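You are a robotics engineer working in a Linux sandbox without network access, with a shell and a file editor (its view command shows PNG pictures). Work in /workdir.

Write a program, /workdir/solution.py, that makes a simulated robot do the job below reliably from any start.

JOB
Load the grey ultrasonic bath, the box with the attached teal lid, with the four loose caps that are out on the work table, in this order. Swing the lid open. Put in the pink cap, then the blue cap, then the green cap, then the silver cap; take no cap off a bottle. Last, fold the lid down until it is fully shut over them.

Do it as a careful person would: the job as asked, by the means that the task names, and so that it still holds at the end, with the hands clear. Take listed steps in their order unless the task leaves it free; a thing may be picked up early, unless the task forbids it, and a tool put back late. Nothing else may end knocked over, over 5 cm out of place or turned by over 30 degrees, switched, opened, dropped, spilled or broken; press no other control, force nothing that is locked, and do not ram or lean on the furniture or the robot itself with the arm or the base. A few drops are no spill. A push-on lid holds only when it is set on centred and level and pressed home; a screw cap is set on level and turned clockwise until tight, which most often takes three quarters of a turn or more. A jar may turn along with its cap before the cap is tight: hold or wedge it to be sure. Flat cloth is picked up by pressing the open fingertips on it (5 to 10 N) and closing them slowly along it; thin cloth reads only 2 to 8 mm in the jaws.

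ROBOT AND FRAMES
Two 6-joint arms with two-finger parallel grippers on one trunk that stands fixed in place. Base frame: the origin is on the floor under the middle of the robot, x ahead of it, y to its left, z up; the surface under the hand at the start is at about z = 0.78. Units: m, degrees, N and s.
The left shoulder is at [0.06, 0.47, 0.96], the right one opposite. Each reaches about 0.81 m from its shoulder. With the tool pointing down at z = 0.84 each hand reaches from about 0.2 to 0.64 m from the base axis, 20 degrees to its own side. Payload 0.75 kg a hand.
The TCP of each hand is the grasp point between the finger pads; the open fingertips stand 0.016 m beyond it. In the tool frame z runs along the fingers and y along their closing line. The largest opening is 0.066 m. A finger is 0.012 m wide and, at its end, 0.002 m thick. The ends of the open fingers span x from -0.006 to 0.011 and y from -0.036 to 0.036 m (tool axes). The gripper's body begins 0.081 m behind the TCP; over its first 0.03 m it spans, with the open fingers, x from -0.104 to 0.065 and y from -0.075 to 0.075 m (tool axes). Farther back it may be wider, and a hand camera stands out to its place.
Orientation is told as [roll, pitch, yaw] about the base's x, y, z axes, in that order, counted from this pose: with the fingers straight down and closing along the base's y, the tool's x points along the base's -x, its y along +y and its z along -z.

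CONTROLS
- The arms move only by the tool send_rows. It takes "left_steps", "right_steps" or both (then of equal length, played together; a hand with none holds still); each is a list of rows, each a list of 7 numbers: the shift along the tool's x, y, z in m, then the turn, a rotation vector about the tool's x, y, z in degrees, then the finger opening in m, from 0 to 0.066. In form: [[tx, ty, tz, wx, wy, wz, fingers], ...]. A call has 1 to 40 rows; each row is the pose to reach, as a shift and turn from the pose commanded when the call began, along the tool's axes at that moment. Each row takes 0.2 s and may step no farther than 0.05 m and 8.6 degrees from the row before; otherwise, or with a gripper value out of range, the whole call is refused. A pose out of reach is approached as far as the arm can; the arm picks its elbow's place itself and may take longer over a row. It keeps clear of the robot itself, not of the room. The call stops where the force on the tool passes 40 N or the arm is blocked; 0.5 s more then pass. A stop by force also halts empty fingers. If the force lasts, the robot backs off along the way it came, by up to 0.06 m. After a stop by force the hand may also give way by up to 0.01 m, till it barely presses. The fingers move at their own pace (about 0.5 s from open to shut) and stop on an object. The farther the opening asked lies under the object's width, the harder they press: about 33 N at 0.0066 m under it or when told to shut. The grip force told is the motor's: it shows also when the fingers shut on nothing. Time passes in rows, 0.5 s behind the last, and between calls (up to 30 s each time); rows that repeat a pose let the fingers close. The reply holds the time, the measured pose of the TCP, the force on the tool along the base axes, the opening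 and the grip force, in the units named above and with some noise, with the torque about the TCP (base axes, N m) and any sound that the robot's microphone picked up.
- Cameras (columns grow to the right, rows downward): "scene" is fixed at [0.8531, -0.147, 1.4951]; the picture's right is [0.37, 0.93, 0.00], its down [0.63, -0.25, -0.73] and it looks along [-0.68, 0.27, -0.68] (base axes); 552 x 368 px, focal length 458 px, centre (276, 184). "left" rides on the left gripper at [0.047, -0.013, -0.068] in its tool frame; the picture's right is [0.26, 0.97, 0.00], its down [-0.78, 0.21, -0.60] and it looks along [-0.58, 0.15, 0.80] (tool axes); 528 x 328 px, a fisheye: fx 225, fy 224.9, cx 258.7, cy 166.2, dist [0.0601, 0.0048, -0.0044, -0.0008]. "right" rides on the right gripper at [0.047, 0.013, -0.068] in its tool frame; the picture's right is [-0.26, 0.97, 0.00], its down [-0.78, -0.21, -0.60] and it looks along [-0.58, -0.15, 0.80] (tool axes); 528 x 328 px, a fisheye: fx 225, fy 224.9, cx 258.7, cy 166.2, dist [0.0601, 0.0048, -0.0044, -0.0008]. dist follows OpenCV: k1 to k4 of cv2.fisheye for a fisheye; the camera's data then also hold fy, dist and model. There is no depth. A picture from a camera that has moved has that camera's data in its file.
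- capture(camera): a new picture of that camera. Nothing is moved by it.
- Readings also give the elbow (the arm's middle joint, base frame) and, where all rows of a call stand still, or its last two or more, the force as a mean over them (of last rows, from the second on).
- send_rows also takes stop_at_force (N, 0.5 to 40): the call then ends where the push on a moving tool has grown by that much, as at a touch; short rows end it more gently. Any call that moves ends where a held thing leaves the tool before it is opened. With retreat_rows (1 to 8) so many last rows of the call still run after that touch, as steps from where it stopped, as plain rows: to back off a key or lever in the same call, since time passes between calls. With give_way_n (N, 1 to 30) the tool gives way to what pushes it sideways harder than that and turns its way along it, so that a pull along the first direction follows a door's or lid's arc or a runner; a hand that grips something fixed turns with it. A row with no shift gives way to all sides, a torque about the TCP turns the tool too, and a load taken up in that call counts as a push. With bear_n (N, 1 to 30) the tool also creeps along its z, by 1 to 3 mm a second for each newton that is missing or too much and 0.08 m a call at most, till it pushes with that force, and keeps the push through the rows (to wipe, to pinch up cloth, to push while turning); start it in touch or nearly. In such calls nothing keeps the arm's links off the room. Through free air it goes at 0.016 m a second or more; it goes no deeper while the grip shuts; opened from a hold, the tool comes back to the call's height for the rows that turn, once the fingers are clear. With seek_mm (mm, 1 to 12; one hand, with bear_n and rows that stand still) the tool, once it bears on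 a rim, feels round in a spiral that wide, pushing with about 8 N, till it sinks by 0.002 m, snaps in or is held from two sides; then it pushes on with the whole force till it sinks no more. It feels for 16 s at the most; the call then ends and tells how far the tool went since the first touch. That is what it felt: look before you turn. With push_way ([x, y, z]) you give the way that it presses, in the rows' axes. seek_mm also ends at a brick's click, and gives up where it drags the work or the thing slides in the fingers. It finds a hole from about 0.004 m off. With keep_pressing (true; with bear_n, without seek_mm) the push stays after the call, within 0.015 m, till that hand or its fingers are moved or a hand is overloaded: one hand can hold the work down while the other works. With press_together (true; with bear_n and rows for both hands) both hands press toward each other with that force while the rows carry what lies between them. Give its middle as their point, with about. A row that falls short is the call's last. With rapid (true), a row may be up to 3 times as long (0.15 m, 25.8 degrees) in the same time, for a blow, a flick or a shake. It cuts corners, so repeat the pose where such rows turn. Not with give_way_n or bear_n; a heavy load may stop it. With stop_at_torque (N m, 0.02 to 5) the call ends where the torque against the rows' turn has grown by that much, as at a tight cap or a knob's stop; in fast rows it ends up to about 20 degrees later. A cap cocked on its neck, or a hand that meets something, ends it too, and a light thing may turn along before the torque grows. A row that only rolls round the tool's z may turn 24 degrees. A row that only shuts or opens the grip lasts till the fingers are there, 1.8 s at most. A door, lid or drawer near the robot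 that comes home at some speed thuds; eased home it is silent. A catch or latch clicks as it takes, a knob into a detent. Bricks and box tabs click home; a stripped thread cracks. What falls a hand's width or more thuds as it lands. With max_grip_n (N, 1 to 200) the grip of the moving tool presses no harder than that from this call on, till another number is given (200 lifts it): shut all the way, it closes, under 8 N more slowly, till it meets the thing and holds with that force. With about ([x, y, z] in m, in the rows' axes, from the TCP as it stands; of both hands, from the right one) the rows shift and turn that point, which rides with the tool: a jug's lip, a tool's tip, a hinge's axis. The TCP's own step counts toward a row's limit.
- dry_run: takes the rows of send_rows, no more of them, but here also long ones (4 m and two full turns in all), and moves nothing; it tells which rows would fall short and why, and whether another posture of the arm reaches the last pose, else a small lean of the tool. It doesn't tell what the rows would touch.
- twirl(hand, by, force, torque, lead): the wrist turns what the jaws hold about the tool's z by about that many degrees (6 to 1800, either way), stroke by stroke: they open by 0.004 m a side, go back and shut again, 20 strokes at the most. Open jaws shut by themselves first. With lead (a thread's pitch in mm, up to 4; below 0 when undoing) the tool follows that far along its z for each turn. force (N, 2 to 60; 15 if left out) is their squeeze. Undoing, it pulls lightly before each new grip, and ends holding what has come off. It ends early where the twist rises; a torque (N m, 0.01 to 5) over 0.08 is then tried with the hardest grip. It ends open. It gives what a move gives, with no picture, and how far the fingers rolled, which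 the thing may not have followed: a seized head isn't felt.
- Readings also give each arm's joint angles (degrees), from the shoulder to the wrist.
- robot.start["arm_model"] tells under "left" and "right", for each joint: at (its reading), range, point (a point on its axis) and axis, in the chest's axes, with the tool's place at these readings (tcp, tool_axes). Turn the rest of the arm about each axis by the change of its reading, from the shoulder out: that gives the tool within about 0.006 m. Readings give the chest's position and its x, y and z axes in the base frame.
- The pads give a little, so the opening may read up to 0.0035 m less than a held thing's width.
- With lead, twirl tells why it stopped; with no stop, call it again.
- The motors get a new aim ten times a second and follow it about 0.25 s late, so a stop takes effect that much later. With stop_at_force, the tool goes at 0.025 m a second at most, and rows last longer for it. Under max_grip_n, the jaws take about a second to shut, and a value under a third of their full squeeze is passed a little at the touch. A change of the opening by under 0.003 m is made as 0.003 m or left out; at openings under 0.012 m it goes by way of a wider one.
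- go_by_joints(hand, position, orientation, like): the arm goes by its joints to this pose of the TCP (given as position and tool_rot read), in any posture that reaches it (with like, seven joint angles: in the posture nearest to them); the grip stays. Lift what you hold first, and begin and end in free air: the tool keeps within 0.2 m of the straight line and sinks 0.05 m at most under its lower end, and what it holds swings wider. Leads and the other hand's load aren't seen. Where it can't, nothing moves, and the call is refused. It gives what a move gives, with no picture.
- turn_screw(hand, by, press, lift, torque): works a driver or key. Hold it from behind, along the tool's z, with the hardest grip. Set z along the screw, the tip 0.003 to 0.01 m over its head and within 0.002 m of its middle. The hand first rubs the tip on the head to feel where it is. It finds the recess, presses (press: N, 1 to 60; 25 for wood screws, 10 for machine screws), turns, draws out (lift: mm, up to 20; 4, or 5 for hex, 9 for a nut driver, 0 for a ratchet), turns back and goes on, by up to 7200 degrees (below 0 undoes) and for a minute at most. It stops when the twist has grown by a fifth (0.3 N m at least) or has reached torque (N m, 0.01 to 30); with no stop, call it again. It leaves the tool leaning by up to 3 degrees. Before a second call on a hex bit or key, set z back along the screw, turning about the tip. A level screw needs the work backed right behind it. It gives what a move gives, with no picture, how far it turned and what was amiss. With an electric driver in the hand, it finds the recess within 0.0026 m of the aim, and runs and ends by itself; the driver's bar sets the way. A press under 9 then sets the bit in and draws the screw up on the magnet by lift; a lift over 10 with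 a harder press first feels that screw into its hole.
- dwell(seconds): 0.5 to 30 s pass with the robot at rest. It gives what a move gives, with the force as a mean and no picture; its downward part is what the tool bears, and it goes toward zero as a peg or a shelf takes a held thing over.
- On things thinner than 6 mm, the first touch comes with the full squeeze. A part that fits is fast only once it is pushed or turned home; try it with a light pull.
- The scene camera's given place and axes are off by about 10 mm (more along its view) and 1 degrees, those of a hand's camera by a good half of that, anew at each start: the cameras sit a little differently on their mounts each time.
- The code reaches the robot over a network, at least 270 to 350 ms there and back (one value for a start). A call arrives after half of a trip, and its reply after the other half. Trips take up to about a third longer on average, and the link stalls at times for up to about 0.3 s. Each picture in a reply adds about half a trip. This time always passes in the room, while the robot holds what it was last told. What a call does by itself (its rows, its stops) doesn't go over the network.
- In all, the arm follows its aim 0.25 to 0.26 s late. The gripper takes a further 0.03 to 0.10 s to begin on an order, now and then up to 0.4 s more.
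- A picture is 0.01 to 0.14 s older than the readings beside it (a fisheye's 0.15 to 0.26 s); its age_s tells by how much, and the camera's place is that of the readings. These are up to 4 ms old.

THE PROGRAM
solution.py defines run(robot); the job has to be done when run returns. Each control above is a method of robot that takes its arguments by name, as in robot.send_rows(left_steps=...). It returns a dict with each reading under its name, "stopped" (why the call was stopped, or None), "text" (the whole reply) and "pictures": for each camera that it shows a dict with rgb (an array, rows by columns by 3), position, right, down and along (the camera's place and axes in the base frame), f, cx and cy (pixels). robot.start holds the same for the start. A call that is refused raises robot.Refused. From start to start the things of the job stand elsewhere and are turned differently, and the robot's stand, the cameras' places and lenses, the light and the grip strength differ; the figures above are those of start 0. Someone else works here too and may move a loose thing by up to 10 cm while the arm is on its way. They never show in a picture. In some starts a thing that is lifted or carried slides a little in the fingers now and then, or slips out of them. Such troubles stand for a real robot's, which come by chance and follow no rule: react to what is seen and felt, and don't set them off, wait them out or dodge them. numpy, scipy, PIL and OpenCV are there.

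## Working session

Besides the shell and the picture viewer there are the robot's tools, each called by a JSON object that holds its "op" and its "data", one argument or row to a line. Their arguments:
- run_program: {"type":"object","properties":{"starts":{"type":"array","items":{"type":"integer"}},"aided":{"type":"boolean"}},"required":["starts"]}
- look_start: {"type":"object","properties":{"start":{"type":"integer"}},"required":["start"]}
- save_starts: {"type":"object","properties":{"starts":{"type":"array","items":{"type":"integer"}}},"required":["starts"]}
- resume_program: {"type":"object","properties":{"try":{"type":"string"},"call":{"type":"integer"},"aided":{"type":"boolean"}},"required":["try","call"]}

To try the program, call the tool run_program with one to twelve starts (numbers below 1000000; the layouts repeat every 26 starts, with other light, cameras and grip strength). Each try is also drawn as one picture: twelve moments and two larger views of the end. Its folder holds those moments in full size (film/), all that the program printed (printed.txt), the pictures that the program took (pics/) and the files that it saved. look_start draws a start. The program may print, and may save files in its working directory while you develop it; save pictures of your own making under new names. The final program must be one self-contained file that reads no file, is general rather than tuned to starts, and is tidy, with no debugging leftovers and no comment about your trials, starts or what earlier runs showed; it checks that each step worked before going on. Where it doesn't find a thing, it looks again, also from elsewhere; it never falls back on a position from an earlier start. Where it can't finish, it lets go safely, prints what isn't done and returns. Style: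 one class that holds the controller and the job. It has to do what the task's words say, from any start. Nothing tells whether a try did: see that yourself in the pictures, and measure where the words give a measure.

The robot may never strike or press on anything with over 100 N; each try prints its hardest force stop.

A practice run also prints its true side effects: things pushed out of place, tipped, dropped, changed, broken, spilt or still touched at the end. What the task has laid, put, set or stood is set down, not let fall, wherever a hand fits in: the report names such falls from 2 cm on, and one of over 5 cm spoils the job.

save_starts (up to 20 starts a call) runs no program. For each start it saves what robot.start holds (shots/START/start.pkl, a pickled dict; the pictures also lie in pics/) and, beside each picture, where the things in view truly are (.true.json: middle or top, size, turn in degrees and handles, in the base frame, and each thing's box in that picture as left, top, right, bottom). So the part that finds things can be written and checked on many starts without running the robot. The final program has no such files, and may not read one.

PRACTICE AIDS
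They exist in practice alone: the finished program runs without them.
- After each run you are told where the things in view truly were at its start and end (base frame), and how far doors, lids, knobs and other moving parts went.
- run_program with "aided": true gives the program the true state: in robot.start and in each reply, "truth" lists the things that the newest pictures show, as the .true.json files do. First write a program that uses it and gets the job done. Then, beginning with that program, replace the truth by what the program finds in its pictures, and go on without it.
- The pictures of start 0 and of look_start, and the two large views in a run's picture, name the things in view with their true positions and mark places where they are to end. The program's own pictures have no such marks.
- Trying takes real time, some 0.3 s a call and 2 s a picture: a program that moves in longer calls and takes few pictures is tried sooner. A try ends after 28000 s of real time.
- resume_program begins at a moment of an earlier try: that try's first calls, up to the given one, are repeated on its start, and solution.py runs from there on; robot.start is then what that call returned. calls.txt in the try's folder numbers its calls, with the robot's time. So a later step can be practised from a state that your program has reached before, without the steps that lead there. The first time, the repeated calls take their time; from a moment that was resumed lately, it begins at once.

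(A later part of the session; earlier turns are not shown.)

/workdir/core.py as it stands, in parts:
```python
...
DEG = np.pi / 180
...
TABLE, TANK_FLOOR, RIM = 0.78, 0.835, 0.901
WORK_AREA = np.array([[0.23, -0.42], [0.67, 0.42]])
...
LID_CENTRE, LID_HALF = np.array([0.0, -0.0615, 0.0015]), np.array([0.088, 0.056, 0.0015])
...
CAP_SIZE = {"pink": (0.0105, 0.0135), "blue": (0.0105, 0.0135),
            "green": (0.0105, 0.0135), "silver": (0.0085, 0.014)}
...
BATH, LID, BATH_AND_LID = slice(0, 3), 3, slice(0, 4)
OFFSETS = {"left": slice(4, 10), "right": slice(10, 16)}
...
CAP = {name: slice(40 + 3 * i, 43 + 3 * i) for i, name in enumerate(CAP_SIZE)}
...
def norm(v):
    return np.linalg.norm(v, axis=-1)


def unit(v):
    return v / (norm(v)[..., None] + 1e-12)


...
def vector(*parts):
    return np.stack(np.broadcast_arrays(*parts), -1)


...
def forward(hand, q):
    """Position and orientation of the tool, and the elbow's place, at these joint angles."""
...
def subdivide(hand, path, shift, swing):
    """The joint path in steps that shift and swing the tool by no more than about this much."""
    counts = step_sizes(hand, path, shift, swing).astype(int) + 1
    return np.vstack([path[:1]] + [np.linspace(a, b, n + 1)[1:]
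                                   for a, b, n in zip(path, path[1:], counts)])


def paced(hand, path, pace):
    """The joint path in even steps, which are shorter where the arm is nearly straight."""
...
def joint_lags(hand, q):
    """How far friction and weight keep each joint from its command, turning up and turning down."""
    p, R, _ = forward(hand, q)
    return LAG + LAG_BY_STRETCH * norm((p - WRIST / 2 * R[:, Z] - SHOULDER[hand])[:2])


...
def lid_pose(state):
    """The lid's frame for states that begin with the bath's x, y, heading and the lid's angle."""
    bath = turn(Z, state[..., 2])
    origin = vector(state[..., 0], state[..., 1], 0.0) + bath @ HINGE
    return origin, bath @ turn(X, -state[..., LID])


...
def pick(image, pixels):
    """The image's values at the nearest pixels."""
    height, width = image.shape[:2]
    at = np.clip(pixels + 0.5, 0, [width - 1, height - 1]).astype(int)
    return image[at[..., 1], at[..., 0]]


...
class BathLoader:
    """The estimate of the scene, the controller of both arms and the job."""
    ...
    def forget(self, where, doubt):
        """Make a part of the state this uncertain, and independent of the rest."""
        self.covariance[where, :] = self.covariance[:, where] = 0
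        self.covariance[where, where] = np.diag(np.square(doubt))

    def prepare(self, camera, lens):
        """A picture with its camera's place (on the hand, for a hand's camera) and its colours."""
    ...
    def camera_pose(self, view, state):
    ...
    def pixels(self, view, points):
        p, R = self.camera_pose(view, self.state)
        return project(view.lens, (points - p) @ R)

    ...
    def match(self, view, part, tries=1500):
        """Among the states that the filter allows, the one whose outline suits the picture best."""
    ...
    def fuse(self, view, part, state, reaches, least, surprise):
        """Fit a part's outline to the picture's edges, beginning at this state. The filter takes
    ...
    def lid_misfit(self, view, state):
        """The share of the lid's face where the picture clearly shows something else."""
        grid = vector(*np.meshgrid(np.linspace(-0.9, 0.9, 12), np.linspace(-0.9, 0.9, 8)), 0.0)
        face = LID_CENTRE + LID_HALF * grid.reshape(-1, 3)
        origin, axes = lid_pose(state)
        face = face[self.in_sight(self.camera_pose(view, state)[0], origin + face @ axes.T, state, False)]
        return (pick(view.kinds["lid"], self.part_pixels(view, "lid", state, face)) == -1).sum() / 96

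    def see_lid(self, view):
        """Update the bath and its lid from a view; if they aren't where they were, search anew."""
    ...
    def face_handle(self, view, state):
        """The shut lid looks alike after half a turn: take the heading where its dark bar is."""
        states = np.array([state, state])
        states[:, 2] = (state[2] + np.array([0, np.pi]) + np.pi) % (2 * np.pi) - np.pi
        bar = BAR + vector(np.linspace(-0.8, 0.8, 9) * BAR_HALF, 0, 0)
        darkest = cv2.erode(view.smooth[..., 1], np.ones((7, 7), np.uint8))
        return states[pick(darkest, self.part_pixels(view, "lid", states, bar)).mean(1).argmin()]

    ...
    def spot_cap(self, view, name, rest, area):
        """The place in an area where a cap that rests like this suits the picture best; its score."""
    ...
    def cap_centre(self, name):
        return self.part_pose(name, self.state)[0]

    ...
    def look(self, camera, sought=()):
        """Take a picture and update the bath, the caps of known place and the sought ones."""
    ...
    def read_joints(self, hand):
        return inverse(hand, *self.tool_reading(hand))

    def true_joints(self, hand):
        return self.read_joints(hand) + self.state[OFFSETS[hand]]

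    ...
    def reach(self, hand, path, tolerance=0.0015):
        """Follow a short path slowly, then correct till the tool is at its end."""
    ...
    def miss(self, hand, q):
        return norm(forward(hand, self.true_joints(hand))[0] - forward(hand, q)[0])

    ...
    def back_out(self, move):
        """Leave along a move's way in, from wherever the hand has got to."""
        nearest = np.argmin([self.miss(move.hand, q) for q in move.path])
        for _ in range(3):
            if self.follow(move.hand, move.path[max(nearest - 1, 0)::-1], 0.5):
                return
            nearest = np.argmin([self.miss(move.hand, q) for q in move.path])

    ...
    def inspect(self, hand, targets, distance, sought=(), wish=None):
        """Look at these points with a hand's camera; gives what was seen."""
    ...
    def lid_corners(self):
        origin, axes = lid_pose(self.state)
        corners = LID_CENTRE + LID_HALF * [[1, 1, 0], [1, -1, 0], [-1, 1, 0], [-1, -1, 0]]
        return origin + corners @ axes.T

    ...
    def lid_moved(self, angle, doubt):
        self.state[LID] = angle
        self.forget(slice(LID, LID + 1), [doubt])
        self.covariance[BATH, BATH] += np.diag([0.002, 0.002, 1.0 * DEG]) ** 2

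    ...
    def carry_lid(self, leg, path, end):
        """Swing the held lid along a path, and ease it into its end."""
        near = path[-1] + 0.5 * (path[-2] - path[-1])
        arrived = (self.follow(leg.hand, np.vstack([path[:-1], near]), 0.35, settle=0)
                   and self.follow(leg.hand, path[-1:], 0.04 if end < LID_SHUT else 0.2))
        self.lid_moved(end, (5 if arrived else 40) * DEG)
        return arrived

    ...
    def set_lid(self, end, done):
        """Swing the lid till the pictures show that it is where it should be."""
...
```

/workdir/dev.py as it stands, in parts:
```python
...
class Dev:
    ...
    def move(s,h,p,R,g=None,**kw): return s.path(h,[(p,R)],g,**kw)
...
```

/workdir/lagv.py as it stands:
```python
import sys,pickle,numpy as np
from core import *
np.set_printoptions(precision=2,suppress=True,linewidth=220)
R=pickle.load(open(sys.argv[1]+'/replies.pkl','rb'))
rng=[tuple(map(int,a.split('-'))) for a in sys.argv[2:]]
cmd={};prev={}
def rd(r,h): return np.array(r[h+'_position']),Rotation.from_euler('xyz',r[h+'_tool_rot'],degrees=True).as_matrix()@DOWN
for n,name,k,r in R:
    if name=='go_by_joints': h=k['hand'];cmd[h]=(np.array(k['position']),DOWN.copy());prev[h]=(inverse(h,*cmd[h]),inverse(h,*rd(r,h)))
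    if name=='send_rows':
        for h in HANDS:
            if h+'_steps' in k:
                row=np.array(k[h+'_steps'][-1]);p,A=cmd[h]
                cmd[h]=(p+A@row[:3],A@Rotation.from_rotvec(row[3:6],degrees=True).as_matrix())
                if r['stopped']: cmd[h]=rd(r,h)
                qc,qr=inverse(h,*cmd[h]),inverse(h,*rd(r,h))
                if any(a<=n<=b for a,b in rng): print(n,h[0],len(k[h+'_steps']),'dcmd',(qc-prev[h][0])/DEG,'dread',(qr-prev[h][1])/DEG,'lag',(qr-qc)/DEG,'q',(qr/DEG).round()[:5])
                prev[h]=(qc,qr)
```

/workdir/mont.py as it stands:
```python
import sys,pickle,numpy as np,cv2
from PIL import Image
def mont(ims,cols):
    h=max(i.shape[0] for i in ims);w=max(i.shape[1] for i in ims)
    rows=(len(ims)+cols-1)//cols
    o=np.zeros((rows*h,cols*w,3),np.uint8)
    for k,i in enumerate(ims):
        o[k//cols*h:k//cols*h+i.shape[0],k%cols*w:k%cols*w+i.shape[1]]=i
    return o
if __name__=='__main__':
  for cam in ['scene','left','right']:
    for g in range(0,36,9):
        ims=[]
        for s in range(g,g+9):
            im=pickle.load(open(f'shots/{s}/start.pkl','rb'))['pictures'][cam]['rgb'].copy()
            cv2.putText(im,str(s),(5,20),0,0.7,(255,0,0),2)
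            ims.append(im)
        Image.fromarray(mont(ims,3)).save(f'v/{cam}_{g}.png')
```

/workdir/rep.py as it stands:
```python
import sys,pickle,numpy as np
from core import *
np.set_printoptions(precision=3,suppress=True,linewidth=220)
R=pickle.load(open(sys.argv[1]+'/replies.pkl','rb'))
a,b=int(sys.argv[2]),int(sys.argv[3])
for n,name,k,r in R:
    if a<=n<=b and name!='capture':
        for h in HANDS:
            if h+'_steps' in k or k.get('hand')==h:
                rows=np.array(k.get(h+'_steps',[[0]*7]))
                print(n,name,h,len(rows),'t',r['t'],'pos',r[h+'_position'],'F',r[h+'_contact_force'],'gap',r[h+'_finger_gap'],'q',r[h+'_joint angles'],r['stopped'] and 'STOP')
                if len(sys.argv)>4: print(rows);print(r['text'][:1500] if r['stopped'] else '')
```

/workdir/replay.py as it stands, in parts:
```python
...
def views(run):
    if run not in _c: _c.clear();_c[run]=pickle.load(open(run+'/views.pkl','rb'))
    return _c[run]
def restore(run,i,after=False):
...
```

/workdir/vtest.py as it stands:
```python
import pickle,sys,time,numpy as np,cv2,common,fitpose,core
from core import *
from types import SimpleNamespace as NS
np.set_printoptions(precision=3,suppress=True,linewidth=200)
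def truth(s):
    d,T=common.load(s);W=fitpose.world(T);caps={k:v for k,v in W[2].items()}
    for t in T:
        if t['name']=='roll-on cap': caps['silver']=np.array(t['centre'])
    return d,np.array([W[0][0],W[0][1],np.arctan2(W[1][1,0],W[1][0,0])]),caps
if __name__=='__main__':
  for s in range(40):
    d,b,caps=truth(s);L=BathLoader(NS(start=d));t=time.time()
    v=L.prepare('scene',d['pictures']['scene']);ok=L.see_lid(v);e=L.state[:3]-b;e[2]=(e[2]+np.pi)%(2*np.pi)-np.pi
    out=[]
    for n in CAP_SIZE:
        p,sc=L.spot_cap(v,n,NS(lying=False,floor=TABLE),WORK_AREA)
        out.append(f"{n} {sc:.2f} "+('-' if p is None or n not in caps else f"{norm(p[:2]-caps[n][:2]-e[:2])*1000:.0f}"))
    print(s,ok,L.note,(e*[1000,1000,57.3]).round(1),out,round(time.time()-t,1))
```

View /workdir/v/a.png

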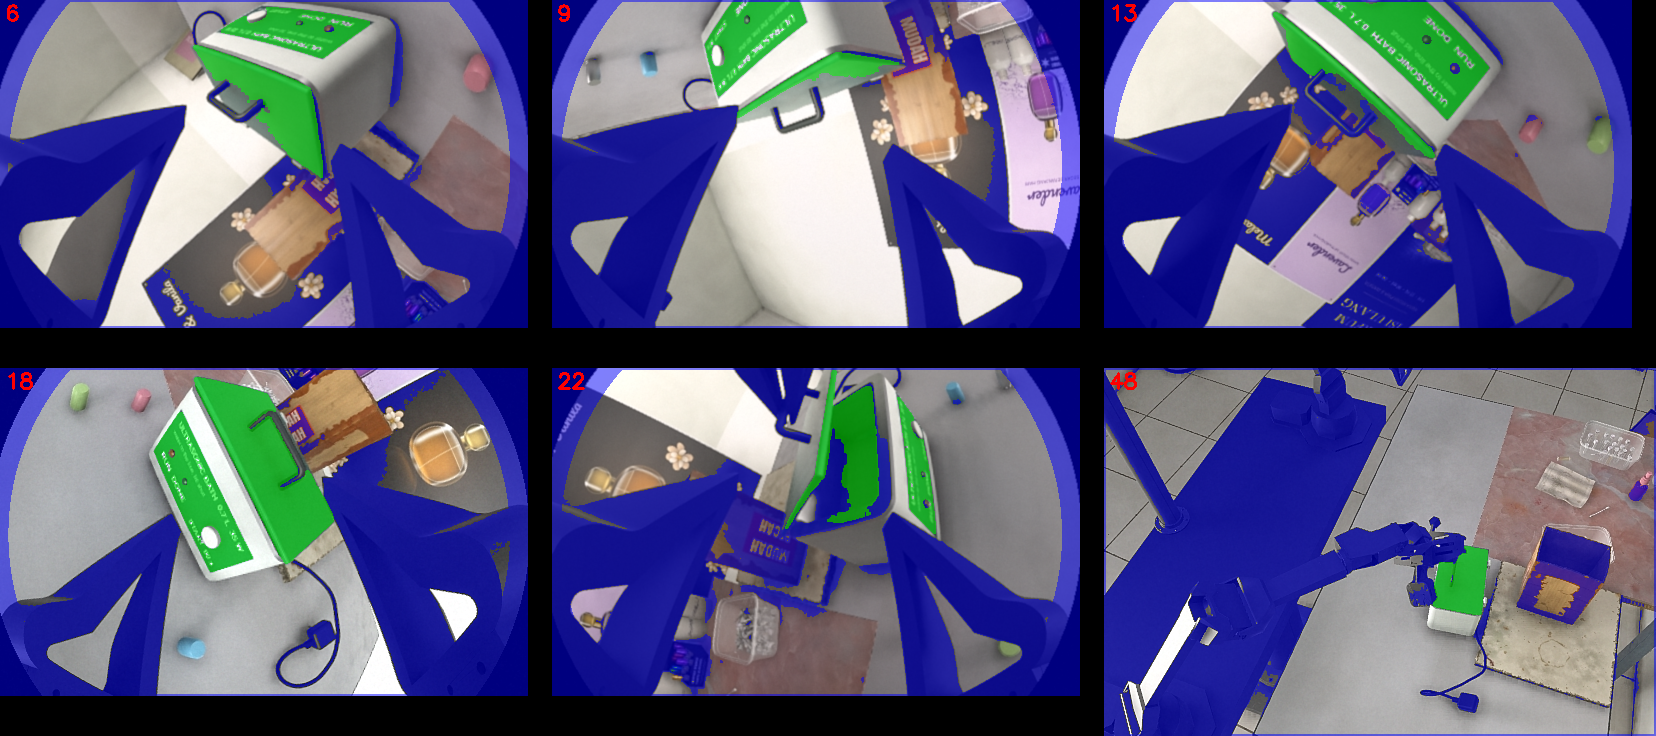

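```bash
cd /workdir && python3 rep.py runs/014_start24 58 72 | cut -c1-200; python3 rep.py runs/014_start24 197 206| cut -c1-200; python3 lagv.py runs/014_start24 199-206; for s in 2 3 12; do python3 rep.py runs/014_start$s $(grep -m2 carry_lid runs/014_start$s/trace.txt | tail -1 | awk '{print $1, $1+6}') | cut -c1-150; done
```

```text
58 send_rows right 6 t 185.5 pos [0.5067, 0.0311, 0.9448] F [-12.5, -14.6, 0.2] gap 0.0229 q [53.2, 39.8, 0.0, 65.5, -33.5, 31.4, -29.9] None
59 send_rows right 6 t 187.4 pos [0.5229, 0.0444, 0.9276] F [-14.4, -18.9, 0.5] gap 0.0229 q [52.6, 45.4, 0.0, 58.5, -31.6, 31.8, -32.3] None
60 send_rows right 2 t 189.8 pos [0.5251, 0.0445, 0.9295] F [-8.9, -12.4, 0.8] gap 0.007 q [52.4, 45.5, 0.0, 58.1, -31.1, 31.7, -33.2] None
61 send_rows right 17 t 194.0 pos [0.5464, 0.0462, 0.9581] F [-22.9, -22.2, -6.9] gap 0.0059 q [46.3, 51.5, 0.0, 38.1, 2.0, 47.0, -60.6] None
62 send_rows right 5 t 195.8 pos [0.5477, 0.0463, 0.9593] F [-23.9, -21.1, -7.1] gap 0.0059 q [45.9, 52.4, 0.0, 35.8, 3.5, 48.8, -61.7] None
64 send_rows left 20 t 202.3 pos [0.465, 0.1613, 0.9596] F [2.3, 0.4, 4.7] gap 0.0659 q [28.0, 12.9, 0.0, 123.5, 134.4, 35.4, -32.9] None
66 send_rows left 2 t 206.9 pos [0.4629, 0.1607, 0.9566] F [-2.7, -2.0, 6.1] gap 0.0229 q [28.1, 12.9, 0.0, 123.7, 133.9, 35.1, -32.5] None
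67 send_rows left 6 t 208.9 pos [0.483, 0.1377, 0.9515] F [-9.6, 7.2, 3.5] gap 0.0229 q [29.9, 17.9, 0.0, 117.7, 136.3, 34.2, -33.4] None
68 send_rows left 5 t 210.7 pos [0.4973, 0.1183, 0.9452] F [-10.7, 8.7, 3.2] gap 0.0229 q [31.6, 21.7, 0.0, 112.7, 138.2, 32.0, -33.9] None
69 send_rows left 2 t 213.3 pos [0.497, 0.1171, 0.9437] F [-8.4, 4.3, 3.1] gap 0.0052 q [31.6, 21.9, 0.0, 112.5, 137.4, 32.1, -33.9] None
70 send_rows right 2 t 215.1 pos [0.5486, 0.0464, 0.9601] F [-13.7, -12.5, -4.2] gap 0.02 q [45.8, 52.7, 0.0, 35.2, 3.6, 49.1, -61.7] None
71 send_rows right 10 t 217.9 pos [0.5244, 0.0169, 1.0008] F [21.8, 22.4, 2.8] gap 0.02 q [45.5, 39.5, 0.0, 51.8, 4.2, 45.8, -62.7] None
72 send_rows right 17 t 222.1 pos [0.2819, -0.4207, 1.0987] F [10.7, 3.5, 4.4] gap 0.02 q [12.7, -24.4, 0.0, 106.6, -0.2, 97.9, 12.7] None
197 send_rows right 2 t 559.4 pos [0.5166, 0.0182, 1.0005] F [-6.2, -8.7, 0.2] gap 0.0229 q [47.4, 39.3, 0.0, 51.5, -2.4, 47.6, 124.6] None
198 send_rows right 8 t 561.8 pos [0.5303, 0.0291, 0.9802] F [-19.1, -22.1, -5.6] gap 0.0229 q [46.9, 46.0, 0.0, 42.5, -1.0, 51.4, 123.7] None
199 send_rows right 8 t 564.1 pos [0.5402, 0.0419, 0.9627] F [-14.7, -16.5, -1.7] gap 0.0229 q [47.1, 52.4, 0.0, 33.8, -1.1, 53.7, 123.8] None
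200 send_rows right 2 t 567.0 pos [0.5408, 0.0432, 0.9616] F [-9.8, -10.3, -0.1] gap 0.0048 q [47.0, 52.5, 0.0, 34.0, -0.8, 53.1, 123.9] None
201 send_rows left 2 t 568.2 pos [0.4931, 0.105, 0.9455] F [2.9, -1.9, 2.4] gap 0.02 q [33.8, 21.7, 0.0, 111.6, 140.2, 29.0, -33.5] None
202 send_rows left 5 t 570.0 pos [0.4634, 0.1469, 0.9618] F [11.2, -8.9, -7.0] gap 0.02 q [30.7, 13.0, 0.0, 122.1, 137.3, 32.0, -32.7] None
203 send_rows left 22 t 575.5 pos [0.2799, 0.4194, 1.0983] F [2.3, -1.8, -8.1] gap 0.02 q [12.9, -24.2, 0.0, 106.6, 0.1, 98.5, 12.8] None
204 send_rows right 14 t 576.9 pos [0.5391, 0.0425, 0.9487] F [-13.0, -14.2, 0.5] gap 0.0048 q [47.3, 52.6, 0.0, 35.9, -1.7, 52.0, 124.8] STOP
205 send_rows right 2 t 578.7 pos [0.5384, 0.0423, 0.9485] F [-16.7, -18.4, -6.2] gap 0.02 q [47.3, 52.6, 0.0, 35.8, -1.5, 52.2, 124.8] None
206 send_rows right 10 t 581.5 pos [0.5145, 0.0172, 1.0119] F [20.7, 22.6, 4.4] gap 0.02 q [47.4, 38.7, 0.0, 50.5, -1.9, 49.4, 125.0] None
199 r 8 dcmd [ 0.02  6.11 -7.96  0.29  1.65 -0.26] dread [ 0.17  6.39 -8.73 -0.19  2.39  0.16] lag [ 0.04  0.65  0.1  -0.45  0.53  0.25] q [47. 52. 34. -1. 54.]
200 r 2 dcmd [0. 0. 0. 0. 0. 0.] dread [-0.06  0.09  0.21  0.4  -0.69 -0.07] lag [-0.02  0.73  0.3  -0.05 -0.16  0.18] q [47. 52. 34. -1. 53.]
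201 l 2 dcmd [0. 0. 0. 0. 0. 0.] dread [-0.26  0.35  0.29  0.11  0.14 -0.14] lag [ 0.16  0.63  0.06  0.27 -0.41 -0.2 ] q [ -34.   22.  112. -140.   29.]
202 l 5 dcmd [  3.26 -10.49  10.66   3.21   2.64  -1.35] dread [ 3.1  -8.8  10.58  2.81  2.93 -0.69] lag [-0.01  2.31 -0.02 -0.14 -0.13  0.46] q [ -31.   13.  122. -137.   32.]
203 l 22 dcmd [ 18.04 -36.32 -15.9  137.29  66.41 -45.22] dread [ 17.87 -37.16 -15.54 137.4   66.52 -45.71] lag [-0.18  1.47  0.33 -0.02 -0.02 -0.03] q [-13. -24. 107.  -0.  98.]
204 r 14 dcmd [ 0.25  0.87  2.12 -0.96 -1.19  1.1 ] dread [ 0.26  0.14  1.82 -0.91 -1.03  0.92] lag [0. 0. 0. 0. 0. 0.] q [47. 53. 36. -2. 52.]
205 r 2 dcmd [0. 0. 0. 0. 0. 0.] dread [ 0.02 -0.08  0.11  0.05  0.13  0.07] lag [ 0.02 -0.08  0.11  0.05  0.13  0.07] q [47. 53. 36. -2. 52.]
206 r 10 dcmd [  0.06 -15.34  14.46  -0.05  -2.5    0.37] dread [  0.08 -13.9   14.57  -0.19  -2.83   0.11] lag [ 0.04  1.37  0.23 -0.09 -0.2  -0.19] q [47. 39. 51. -2. 49.]
197 send_rows right 2 t 479.4 pos [0.5026, -0.1274, 0.9892] F [-3.5, -3.2, 5.8] gap 0.0057 q [23.6, 44.0, 0.0, 99.0, 136.8, 92.5, -55.1] None
198 send_rows right 28 t 485.8 pos [0.4972, -0.0376, 0.9896] F [-9.0, -10.1, 3.1] gap 0.0055 q [33.1, 28.3, 0.0, 86.3, 81.8, 38.5, -9.1] None
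199 send_rows right 27 t 492.0 pos [0.4946, -0.0014, 0.9416] F [-16.5, -18.8, -4.1] gap 0.0055 q [43.5, 42.3, 0.0, 53.1, 13.9, 56.9, 49.8] None
200 send_rows right 20 t 496.9 pos [0.4945, 0.0003, 0.9375] F [-9.4, -12.3, 0.2] gap 0.0055 q [44.4, 44.4, 0.0, 49.1, 10.5, 60.5, 52.0] None
201 send_rows right 19 t 501.5 pos [0.4941, 0.002, 0.9332] F [-19.1, -22.5, -6.1] gap 0.0055 q [45.4, 46.8, 0.0, 44.7, 7.1, 64.4, 54.6] None
202 send_rows right 2 t 502.9 pos [0.4923, 0.0037, 0.9328] F [-19.9, -20.1, -4.0] gap 0.0205 q [45.6, 46.9, 0.0, 44.6, 7.3, 64.6, 54.6] None
203 send_rows right 7 t 505.1 pos [0.4757, -0.0151, 0.9812] F [22.0, 23.5, 2.9] gap 0.0205 q [45.3, 38.9, 0.0, 49.9, 7.7, 67.3, 54.3] None
172 send_rows left 2 t 456.4 pos [0.4712, 0.0793, 0.972] F [-8.8, 7.1, 4.9] gap 0.0055 q [29.4, 40.2, 0.0, 102.7, 135.2, 81.3, -61.6] None
173 send_rows left 30 t 463.2 pos [0.4651, 0.0061, 0.9829] F [-5.6, 8.4, 4.0] gap 0.0055 q [40.6, 26.1, 0.0, 88.3, 73.8, 27.5, -11.3] None
174 send_rows left 30 t 470.1 pos [0.4558, -0.0462, 0.9433] F [-15.0, 21.6, -4.1] gap 0.0055 q [52.8, 42.6, 0.0, 52.6, -1.1, 53.2, 50.2] None
175 send_rows left 19 t 474.7 pos [0.4552, -0.0477, 0.9401] F [-9.4, 14.8, 0.0] gap 0.0055 q [53.7, 44.6, 0.0, 48.9, -4.1, 56.8, 51.5] None
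176 send_rows left 19 t 479.3 pos [0.455, -0.0495, 0.9367] F [-12.8, 21.1, -4.1] gap 0.0055 q [54.5, 46.8, 0.0, 45.0, -6.5, 60.5, 52.4] None
177 send_rows left 2 t 480.7 pos [0.4538, -0.0504, 0.9368] F [-15.7, 22.1, -3.5] gap 0.0196 q [54.7, 46.9, 0.0, 44.8, -6.8, 60.7, 52.7] None
178 send_rows left 7 t 483.0 pos [0.4334, -0.0339, 0.9824] F [16.1, -22.7, 1.3] gap 0.0196 q [55.4, 39.1, 0.0, 50.3, -7.0, 63.3, 53.2] None
184 send_rows left 2 t 490.0 pos [0.3883, -0.032, 0.9834] F [1.0, -7.5, 5.7] gap 0.0073 q [75.5, 49.9, 0.0, 71.3, -104.4, 83.9, 30.7] None
185 send_rows left 22 t 495.1 pos [0.4655, 0.001, 0.9911] F [-7.3, 10.6, 0.3] gap 0.007 q [61.0, 34.6, 0.0, 66.9, -51.5, 54.5, 2.6] None
186 send_rows left 21 t 500.1 pos [0.5131, 0.0237, 0.9428] F [-17.2, 17.2, -4.0] gap 0.007 q [44.6, 43.5, 0.0, 49.0, -0.1, 61.8, -27.7] None
187 send_rows left 16 t 504.1 pos [0.5149, 0.0245, 0.939] F [-20.0, 18.6, -5.7] gap 0.007 q [43.5, 44.8, 0.0, 47.2, 3.2, 63.5, -29.0] None
188 send_rows left 15 t 507.9 pos [0.517, 0.0253, 0.9334] F [-21.5, 18.5, -5.6] gap 0.007 q [42.5, 46.6, 0.0, 44.7, 6.0, 65.7, -29.9] None
189 send_rows left 2 t 509.3 pos [0.5168, 0.026, 0.9323] F [-16.1, 13.8, -2.5] gap 0.02 q [42.5, 46.7, 0.0, 44.6, 6.0, 65.8, -29.9] None
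190 send_rows left 7 t 511.5 pos [0.5059, 0.0496, 0.9799] F [22.9, -21.3, 3.5] gap 0.02 q [41.5, 39.5, 0.0, 48.5, 6.0, 69.6, -30.1] None
```

```bash
cd /workdir && cat > mis.py <<'E'
from replay import *
for run in sys.argv[1:]:
    V=views(run);out=[]
    for i,d in enumerate(V):
        if 'after' not in d: continue
        L,v=restore(run,i,True);o,A=lid_pose(L.state);eye=L.camera_pose(v,L.state)[0]
        sl=abs(unit(eye-o-A@LID_CENTRE)@A[:,2]);m=L.lid_misfit(v,L.state)
        if m>0.05: out.append(f"{i}{v.camera[0]}:{sl:.2f}/{m:.2f}")
    print(run,' '.join(out))
E
export OMP_NUM_THREADS=1; python3 mis.py runs/013_start0 runs/014_start*
cat > edge.py <<'E'
from vtest import *
for s in range(40):
    d,b,caps=truth(s);L=BathLoader(NS(start=d));v=L.prepare('scene',d['pictures']['scene']);L.see_lid(v)
    e=L.state[:2]-b[:2];xs=np.arange(0.32,0.1,-0.002);out=[]
    for y in(-0.2,-0.1,0.1,0.2):
        g=pick(v.smooth[...,1],L.pixels(v,vector(xs,y,TABLE)));k=np.abs(np.diff(g))>6
        out.append(xs[k.argmax()]-e[0])
    print(s,np.median(out).round(3),end=' | ')
E
python3 edge.py
```

```text
runs/013_start0 8l:0.67/0.11 12r:0.26/0.08 13r:0.50/0.05
runs/014_start12 6l:0.91/0.05 10r:0.22/0.05 11r:0.56/0.06 13r:0.73/0.09
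runs/014_start2 10r:0.85/0.06
runs/014_start24 6l:0.31/0.33 8l:0.79/0.05 9l:0.20/0.58 11l:0.13/0.45 12l:0.15/0.48 13l:0.20/0.45 14r:0.45/0.05 16r:0.55/0.06 18r:0.50/0.10 20r:0.55/0.06 22l:0.09/0.74 37r:0.92/0.05 38r:0.88/0.11 45l:0.01/0.06 47r:0.61/0.08 49r:0.85/0.05
runs/014_start3 16s:0.21/0.45
0 0.229 | 1 0.223 | 2 0.225 | 3 0.227 | 4 0.227 | 5 0.221 | 6 0.224 | 7 0.226 | 8 0.22 | 9 0.216 | 10 0.274 | 11 0.226 | 12 0.225 | 13 0.224 | 14 0.225 | 15 0.274 | 16 0.219 | 17 0.233 | 18 0.228 | 19 0.258 | 20 0.278 | 21 0.222 | 22 0.23 | 23 0.226 | 24 0.226 | 25 0.225 | 26 0.225 | 27 0.236 | 28 0.229 | 29 0.227 | 30 0.224 | 31 0.223 | 32 0.184 | 33 0.229 | 34 0.227 | 35 0.223 | 36 0.272 | 37 0.228 | 38 0.225 | 39 0.223 | 
```

```bash
cd /workdir && cat > ed.py <<'E'
class Ed:
    def __init__(s,f='core.py'): s.f=f;s.s=open(f).read()
    def rep(s,a,b,n=1):
        assert s.s.count(a)==n,(a,s.s.count(a));s.s=s.s.replace(a,b)
    def between(s,a,b,new):
        i=s.s.index(a);j=s.s.index(b,i+1);s.s=s.s[:i]+new+s.s[j:]
    def save(s): open(s.f,'w').write(s.s)
E
python3 - <<'E'
from ed import Ed
e=Ed()
e.rep('''        if part == "lid" and self.lid_misfit(view, state) > 0.12:
            return False
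''','''        if part == "lid" and (self.lid_misfit(view, state) > 0.2 or self.grazes(view, state)):
            return False
''')
e.between('    def see_lid(self','    def face_handle','''    def grazes(self, view, state):
        return lid_slant(state, self.camera_pose(view, state)[0]) < 0.33

    def see_lid(self, view):
        """Update the bath and its lid from a view; if they aren't where they were, search anew."""
        reaches = (8, 5, 3, 2)
        if not self.bath_known:
            state = self.face_handle(view, self.match(view, "lid", 6000))
            self.bath_known = self.fuse(view, "lid", state, reaches, 0.45, 50)
            return self.bath_known
        if self.fuse(view, "lid", self.match(view, "lid"), reaches, 0.2, 50):
            return True
        if self.grazes(view, self.state) or self.lid_misfit(view, self.state) < 0.3:
            return False
        before = self.covariance.copy()
        for doubt in (LID_MOVED_DOUBT, BATH_MOVED_DOUBT):
            self.forget(BATH_AND_LID, doubt)
            if self.fuse(view, "lid", self.match(view, "lid", 6000), reaches, 0.5, 25):
                return True
        self.covariance = before
        return False

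''')
e.rep('''CAP_DOUBT = np.array([0.02, 0.02, 0.3])
''','''CAP_DOUBT = np.array([0.02, 0.02, 0.3])
LID_MOVED_DOUBT = np.array([0.006, 0.006, 2 * DEG, 60 * DEG])
BATH_MOVED_DOUBT = np.array([0.06, 0.06, 20 * DEG, 3 * DEG])
''')
e.rep('''def evolve(rng''','''def lid_slant(state, eye):
    """How squarely the lid faces an eye: 1 from straight over it, 0 from its edge."""
    origin, axes = lid_pose(state)
    return np.abs(unit(eye - origin - axes @ LID_CENTRE) @ axes[:, Z])


def evolve(rng''')
e.between('    def follow(self','    def reach(self','''    def drive(self, hand, path, pace, settle):
        """Send the rows for a path of true joint angles; whether they ran to their end. Each joint
        is led by the lag that friction gives it in its direction. What lag remains is learnt."""
        start = self.read_joints(hand)
        goals = paced(hand, np.vstack([start, path - self.state[OFFSETS[hand]]]), pace)
        lags = [start - self.command[hand]]
        for goal, step in zip(goals[1:], np.diff(goals, axis=0)):
            bounds = joint_lags(hand, goal) + self.extra_lag[hand]
            lags.append(np.clip(lags[-1] - 25 * step, *bounds))
        commands = subdivide(hand, goals - lags, 0.045, 8.2 * DEG)[1:]
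        commands = np.vstack([commands] + settle * [commands[-1]])
        for part in np.array_split(commands, len(commands) // 40 + 1):
            origin, axes, _ = forward(hand, self.command[hand])
            p, R, _ = forward(hand, part)
            turns = Rotation.from_matrix(axes.T @ R).as_rotvec(degrees=True)
            rows = np.c_[(p - origin) @ axes, turns, np.full(len(p), self.gap[hand])]
            self.reading = self.robot.send_rows(**{f"{hand}_steps": rows.tolist()})
            self.stance[hand] = self.true_joints(hand)
            if self.reading["stopped"]:
                self.command[hand] = self.read_joints(hand)
                self.adrift.add(hand)
                return False
            self.command[hand] = part[-1]
        lag = self.read_joints(hand) - commands[-1]
        surplus = ((bounds == lags[-1]) | [lag < bounds[0], lag > bounds[1]]) * (lag - bounds)
        if hand in self.adrift:
            self.command[hand] = self.command[hand] + 0.8 * surplus.sum(0)
        elif settle > 1:
            self.extra_lag[hand] = np.clip(self.extra_lag[hand] + 0.7 * surplus, -DEG, DEG)
        return True

    def follow(self, hand, path, pace=1.0, settle=1):
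        """Go along a path; whether the arm got there. The joints' friction alone can set off the
        force stop, so after one the arm goes on more slowly, twice at the most."""
        for _ in range(3):
            path = subdivide(hand, np.vstack([self.true_joints(hand), path]), 0.01, 2 * DEG)[1:]
            if self.drive(hand, path, pace, settle):
                return True
            if "force" not in self.reading["stopped"]:
                break
            nearest = norm(path - self.true_joints(hand)).argmin()
            path, pace = path[min(nearest + 1, len(path) - 1):], min(0.6 * pace, 0.3)
        return False

''')
e.between('    def back_out(self','    # -----','''    def back_out(self, move):
        """Leave along a move's way in, from wherever the hand has got to."""
        for _ in range(2):
            nearest = np.argmin([self.miss(move.hand, q) for q in move.path])
            if self.follow(move.hand, move.path[max(nearest - 1, 0)::-1], 0.5):
                return

''')
e.between('    def lid_corners(self','    def calibrate','''    def inspect_lid(self, hand, postures, effort, sought=()):
        """Look at the lid's face from a posture unlike the earlier ones; whether it was seen."""
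        def wish(q, eye):
            unlike = (norm((q - old) * [2, 2, 1.5, 1, 1, 0.6]) / (75 * DEG) for old in postures)
            return (150 * np.maximum(0.72 - lid_slant(self.state, eye), 0) ** 2
                    + effort * norm(q - self.true_joints(hand)) + sum(8 * np.exp(-d ** 2) for d in unlike))

        origin, axes = lid_pose(self.state)
        corners = LID_CENTRE + LID_HALF * [[1, 1, 0], [1, -1, 0], [-1, 1, 0], [-1, -1, 0]]
        seen = self.inspect(hand, origin + corners @ axes.T, 0.22, sought, wish)
        postures.append(self.true_joints(hand))
        return "lid" in seen

''')
e.between('''            postures, good = [], 0

            def novelty''','''            if good < 3:''','''            postures, good = [], 0
            while good < 5 and len(postures) < 9:
                good += self.inspect_lid(hand, postures, 0.15, CAP_SIZE)
''')
e.between('''        postures = []

        def facing''','''        if not views:''','''        postures = []
        views = "lid" in self.look("scene")
        while views < 3 and len(postures) < 4:
            views += 2 * self.inspect_lid(hand, postures, 0.5)
''')
e.between('    def carry_lid(self','    def swing_lid','''    def carry_lid(self, hand, path, end):
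        """Swing the held lid along a path, and ease it into its end."""
        near = (path[-2] + path[-1]) / 2
        if end > 0:
            last, pace = path[-1:], 0.2
        else:
            last, pace = np.array([path[-1], path[-1] + LID_PRESS * (path[-1] - near)]), 0.06
        arrived = (self.follow(hand, np.vstack([path[:-1], near]), 0.4, settle=0)
                   and self.follow(hand, last, pace))
        self.lid_moved(end, (5 if arrived else 40) * DEG)
        return arrived

''')
e.save()
E
grep -n "carry_lid\|LID_PRESS" core.py
```

```text
1154:    def carry_lid(self, hand, path, end):
1160:            last, pace = np.array([path[-1], path[-1] + LID_PRESS * (path[-1] - near)]), 0.06
1177:                    self.carry_lid(holder, holder.path[-4:1:-1], start)
1183:            if not self.carry_lid(leg, leg.path[3:-2], leg.end):
```

```bash
cd /workdir && python3 - <<'E'
from ed import Ed
e=Ed()
e.between('    def carry_lid(self','    def swing_lid','''    def carry_lid(self, hand, path, end):
        """Swing the held lid along a path, and ease it through the last degrees to its end."""
        degrees = max(round(abs(end - self.state[LID]) / DEG), 12)
        path = resample(path, np.arange(len(path)), degrees + 1)
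        arrived = (self.follow(hand, path[2:-8], 0.4, settle=0)
                   and self.follow(hand, path[-8:], 0.06 if end < LID_SHUT else 0.2))
        self.lid_moved(max(end, 0), (5 if arrived else 40) * DEG)
        return arrived

''')
e.rep('''self.carry_lid(holder, holder.path[-4:1:-1], start)''','''self.carry_lid(holder.hand, holder.path[-3:1:-1], start)''')
e.rep('''self.carry_lid(leg, leg.path[3:-2], leg.end)''','''self.carry_lid(leg.hand, leg.path[2:-2], leg.end)''')
e.rep('''    times = np.linspace(0, rows[-1], int(rows[-1]) + 2)
    return vector(*(np.interp(times, rows, joint) for joint in path.T))
''','''    return resample(path, rows, int(rows[-1]) + 2)
''')
e.rep('''def paced(hand''','''def resample(path, times, count):
    """The path, whose points are passed at these times, at so many even times."""
    return vector(*(np.interp(np.linspace(times[0], times[-1], count), times, joint) for joint in path.T))


def paced(hand''')
e.rep('''LID_OPEN, LID_OPEN_ENOUGH, LID_STAYS, LID_SHUT = 97 * DEG, 88 * DEG, 68 * DEG, 2 * DEG
''','''# The angles to which the lid is led, and those by which it is judged.
LID_OPEN, LID_HOME = 97 * DEG, -3 * DEG
LID_OPEN_ENOUGH, LID_STAYS, LID_SHUT = 88 * DEG, 68 * DEG, 3 * DEG
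''')
e.rep('''self.set_lid(0.0, lambda''','''self.set_lid(LID_HOME, lambda''')
e.save()
E
cat > silv.py <<'E'
from replay import *
for run in sys.argv[1:]:
    V=views(run);F=[];T=[]
    for i,d in enumerate(V):
        if 'after' not in d or d['camera']=='scene': continue
        L,v=restore(run,i,True);eye=L.camera_pose(v,L.state)[0]
        true=L.state[CAP['silver']][:2].copy();c=L.caps['silver'];known=c.known or d.get('held')
        for floor,area in [(TABLE,WORK_AREA)]+[(TANK_FLOOR,L.state[:2]+[[-.08],[.08]])]*bool(L.state[LID]>1):
            for ly in(False,True):
                p,s=L.spot_cap(v,'silver',NS(lying=ly,floor=floor),area)
                if p is None or not known: continue
                dist=norm(np.r_[p[:2],floor]-eye)
                hit=c.known and c.floor==floor and norm(p[:2]-true)<0.02
                if not hit and s>0.42: F.append(f"{i}{'L' if ly else 'U'}{'T' if floor>TABLE else ''}:{s:.2f}@{dist:.2f}({p[0]:.2f},{p[1]:.2f})")
                if hit: T.append(f"{i}{'L' if ly else 'U'}{'T' if floor>TABLE else ''}:{s:.2f}@{dist:.2f}")
    print(run,'\n FALSE',' '.join(F),'\n TRUE',' '.join(T))
E
export OMP_NUM_THREADS=1; (python3 silv.py runs/013_start0 runs/014_start2 runs/014_start3 > /tmp/a & python3 silv.py runs/014_start24 runs/014_start12 > /tmp/b; wait; cat /tmp/a /tmp/b)
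```

```text
runs/013_start0 
 FALSE 17U:0.48@0.37(0.48,-0.05) 20L:0.45@0.44(0.65,-0.18) 20UT:0.51@0.21(0.37,0.03) 20LT:0.62@0.21(0.38,0.03) 21L:0.47@0.55(0.36,-0.42) 21UT:0.48@0.20(0.37,0.03) 21LT:0.58@0.20(0.37,0.03) 27L:0.45@0.26(0.25,0.34) 28L:0.50@0.41(0.64,-0.19) 29L:0.48@0.42(0.65,-0.18) 29UT:0.44@0.19(0.42,0.05) 29LT:0.50@0.20(0.42,0.01) 32L:0.44@0.42(0.64,-0.19) 33L:0.52@0.53(0.49,-0.42) 34U:0.43@0.23(0.47,0.14) 34L:0.47@0.24(0.47,0.13) 36L:0.44@0.57(0.44,-0.42) 
 TRUE 9U:0.68@0.29 9L:0.61@0.29 10U:0.55@0.31 10L:0.62@0.31 13U:0.44@0.25 13L:0.40@0.25 14U:0.46@0.28 14L:0.59@0.28 15U:0.49@0.28 15L:0.57@0.29 22U:0.72@0.19 22L:0.78@0.19 23U:0.66@0.15 23L:0.65@0.16 24U:0.48@0.31 24L:0.45@0.31 25U:0.76@0.31 25L:0.73@0.32 30U:0.96@0.18 30L:0.50@0.18 31U:0.71@0.13 31L:0.53@0.13 33UT:0.88@0.22 33LT:0.44@0.22
runs/014_start2 
 FALSE 7U:0.47@0.31(0.42,0.08) 7L:0.48@0.32(0.42,0.09) 13U:0.45@0.24(0.41,-0.10) 13L:0.45@0.24(0.41,-0.10) 14L:0.60@0.43(0.65,-0.28) 18L:0.45@0.33(0.24,0.18) 19L:0.45@0.23(0.33,0.15) 20UT:0.54@0.23(0.44,-0.01) 20LT:0.53@0.23(0.44,-0.01) 21UT:0.48@0.23(0.44,-0.01) 21LT:0.50@0.23(0.44,-0.01) 26U:0.43@0.20(0.29,0.09) 28UT:0.53@0.23(0.44,-0.02) 28LT:0.55@0.23(0.44,-0.01) 29UT:0.48@0.23(0.44,-0.01) 29LT:0.48@0.23(0.44,-0.01) 32UT:0.52@0.22(0.44,-0.02) 32LT:0.56@0.22(0.44,-0.02) 33UT:0.45@0.23(0.44,-0.02) 33LT:0.53@0.23(0.44,-0.01) 34L:0.52@0.23(0.41,-0.10) 36L:0.55@0.54(0.65,-0.28) 37U:0.46@0.29(0.44,0.07) 37L:0.59@0.53(0.64,-0.28) 40LT:0.44@0.22(0.44,0.03) 
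 TRUE 6U:0.80@0.38 6L:0.77@0.39 9U:0.70@0.31 9L:0.74@0.31 10U:0.84@0.34 10L:0.84@0.34 11U:0.71@0.30 11L:0.64@0.30 12U:0.76@0.37 12L:0.78@0.37 22U:0.81@0.18 22L:0.81@0.18 23U:0.66@0.13 23L:0.76@0.13 24U:0.82@0.31 24L:0.68@0.31 25U:0.82@0.31 25L:0.69@0.32 34U:0.46@0.17 35U:0.67@0.12 35L:0.66@0.12 38U:0.67@0.18 38L:0.64@0.18 39U:0.65@0.14 39L:0.71@0.14 41UT:0.68@0.24 41LT:0.58@0.24
runs/014_start3 
 FALSE 7L:0.48@0.26(0.35,0.10) 8L:0.54@0.52(0.64,-0.29) 10L:0.48@0.35(0.26,-0.28) 15L:0.57@0.47(0.64,-0.30) 27UT:0.43@0.23(0.44,-0.03) 27LT:0.53@0.23(0.40,-0.04) 31LT:0.43@0.23(0.42,-0.04) 34L:0.50@0.63(0.28,-0.42) 38UT:0.43@0.22(0.40,-0.03) 38LT:0.45@0.22(0.41,-0.03) 39UT:0.43@0.23(0.40,-0.03) 39LT:0.54@0.23(0.41,-0.03) 40L:0.43@0.36(0.64,-0.28) 44L:0.42@0.55(0.31,-0.32) 46L:0.53@0.53(0.64,-0.30) 
 TRUE 5U:0.85@0.45 5L:0.84@0.45 8U:0.52@0.44 11U:0.36@0.24 13U:0.50@0.35 13L:0.54@0.35 21U:0.72@0.37 21L:0.65@0.37 22U:0.77@0.37 22L:0.62@0.37 23U:0.79@0.35 23L:0.62@0.36 24U:0.83@0.35 24L:0.58@0.35 25U:0.82@0.32 25L:0.50@0.33 26U:0.72@0.35 26L:0.78@0.35 27U:0.76@0.35 27L:0.79@0.35 28U:0.40@0.19 28L:0.42@0.20 29U:0.59@0.16 29L:0.64@0.16 31U:0.74@0.36 31L:0.77@0.36 35U:0.80@0.43 35L:0.70@0.44 36U:0.86@0.35 36L:0.59@0.36 37U:0.87@0.33 37L:0.55@0.33 38U:0.46@0.35 38L:0.43@0.35 39U:0.73@0.35 39L:0.71@0.36 40U:0.53@0.18 41U:0.72@0.13 41L:0.51@0.14 43UT:0.71@0.23 43LT:0.49@0.23
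runs/014_start24 
 FALSE 12L:0.43@0.53(0.63,-0.40) 18L:0.49@0.34(0.54,-0.20) 20L:0.42@0.47(0.24,0.31) 25L:0.44@0.32(0.25,0.32) 26L:0.47@0.28(0.27,0.30) 27L:0.46@0.39(0.55,-0.20) 32UT:0.44@0.22(0.53,0.01) 32LT:0.45@0.22(0.53,0.01) 34L:0.44@0.22(0.25,0.27) 35L:0.46@0.39(0.63,-0.19) 36UT:0.45@0.22(0.53,0.01) 36LT:0.49@0.23(0.53,0.01) 39U:0.46@0.31(0.24,0.22) 39L:0.44@0.30(0.27,0.22) 43L:0.47@0.30(0.43,0.03) 43UT:0.58@0.23(0.53,0.01) 43LT:0.54@0.23(0.53,0.01) 44L:0.44@0.58(0.46,-0.42) 44LT:0.57@0.24(0.53,0.01) 45L:0.45@0.57(0.55,-0.25) 47L:0.45@0.38(0.54,-0.20) 49L:0.45@0.40(0.66,-0.22) 
 TRUE 8U:0.91@0.43 8L:0.89@0.44 9U:0.56@0.34 9L:0.65@0.36 10U:0.82@0.47 10L:0.84@0.47 16U:0.34@0.25 19U:0.60@0.36 19L:0.58@0.37 22U:0.48@0.37 22L:0.50@0.38 28U:0.77@0.36 28L:0.72@0.36 29U:0.53@0.18 29L:0.51@0.18 30U:0.44@0.14 30L:0.44@0.14 31U:0.61@0.36 31L:0.63@0.36 32U:0.70@0.36 32L:0.71@0.36 36U:0.78@0.38 36L:0.79@0.38 37U:0.83@0.16 37L:0.60@0.17 38U:0.84@0.12 38L:0.68@0.12 40U:0.58@0.20 40L:0.60@0.20 41U:0.78@0.17 41L:0.67@0.17 42U:0.70@0.12 42L:0.58@0.13 44UT:0.87@0.22 45UT:0.41@0.32 45LT:0.37@0.33
runs/014_start12 
 FALSE 20L:0.47@0.43(0.64,-0.24) 21L:0.45@0.43(0.63,-0.24) 28L:0.45@0.42(0.64,-0.23) 29L:0.45@0.42(0.64,-0.23) 32L:0.45@0.41(0.63,-0.24) 33L:0.47@0.41(0.64,-0.24) 41L:0.43@0.51(0.60,-0.25) 
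 TRUE 13U:0.70@0.35 13L:0.69@0.34 15U:0.82@0.37 15L:0.78@0.38 17U:0.68@0.33 17L:0.66@0.33 22U:0.78@0.17 22L:0.81@0.17 23U:0.62@0.13 23L:0.58@0.13 26U:0.89@0.28 26L:0.73@0.29 27U:0.89@0.26 27L:0.62@0.26 34U:0.81@0.17 34L:0.78@0.18 35U:0.79@0.13 35L:0.62@0.13 37LT:0.39@0.22 38UT:0.58@0.22 38LT:0.55@0.23
```

```bash
cd /workdir && cat > crop.py <<'E'
from replay import *
ims=[]
name=sys.argv[1]
for a in sys.argv[2:]:
    run,i=a.split(':');run=glob.glob('runs/'+run)[0];i=int(i);L,v=restore(run,i,True)
    c=L.pixels(v,L.cap_centre(name)).round().astype(int);im=np.pad(v.lens['rgb'],((50,50),(50,50),(0,0)))[c[1]:c[1]+100,c[0]:c[0]+100]
    im=cv2.resize(im,None,fx=3,fy=3,interpolation=cv2.INTER_CUBIC);cv2.putText(im,a[-12:],(5,20),0,.6,(255,0,0),2);ims.append(im)
cv2.imwrite('v/a.png',mont(ims,6)[...,::-1])
E
python3 crop.py silver 014_start3:{28,29,40,41,43} 014_start24:{29,30,37,38,40,41,42,44} 014_start2:{34,35,38,39,41} 014_start12:{22,23,34,35,37,38}
```

```text
(no output)
```

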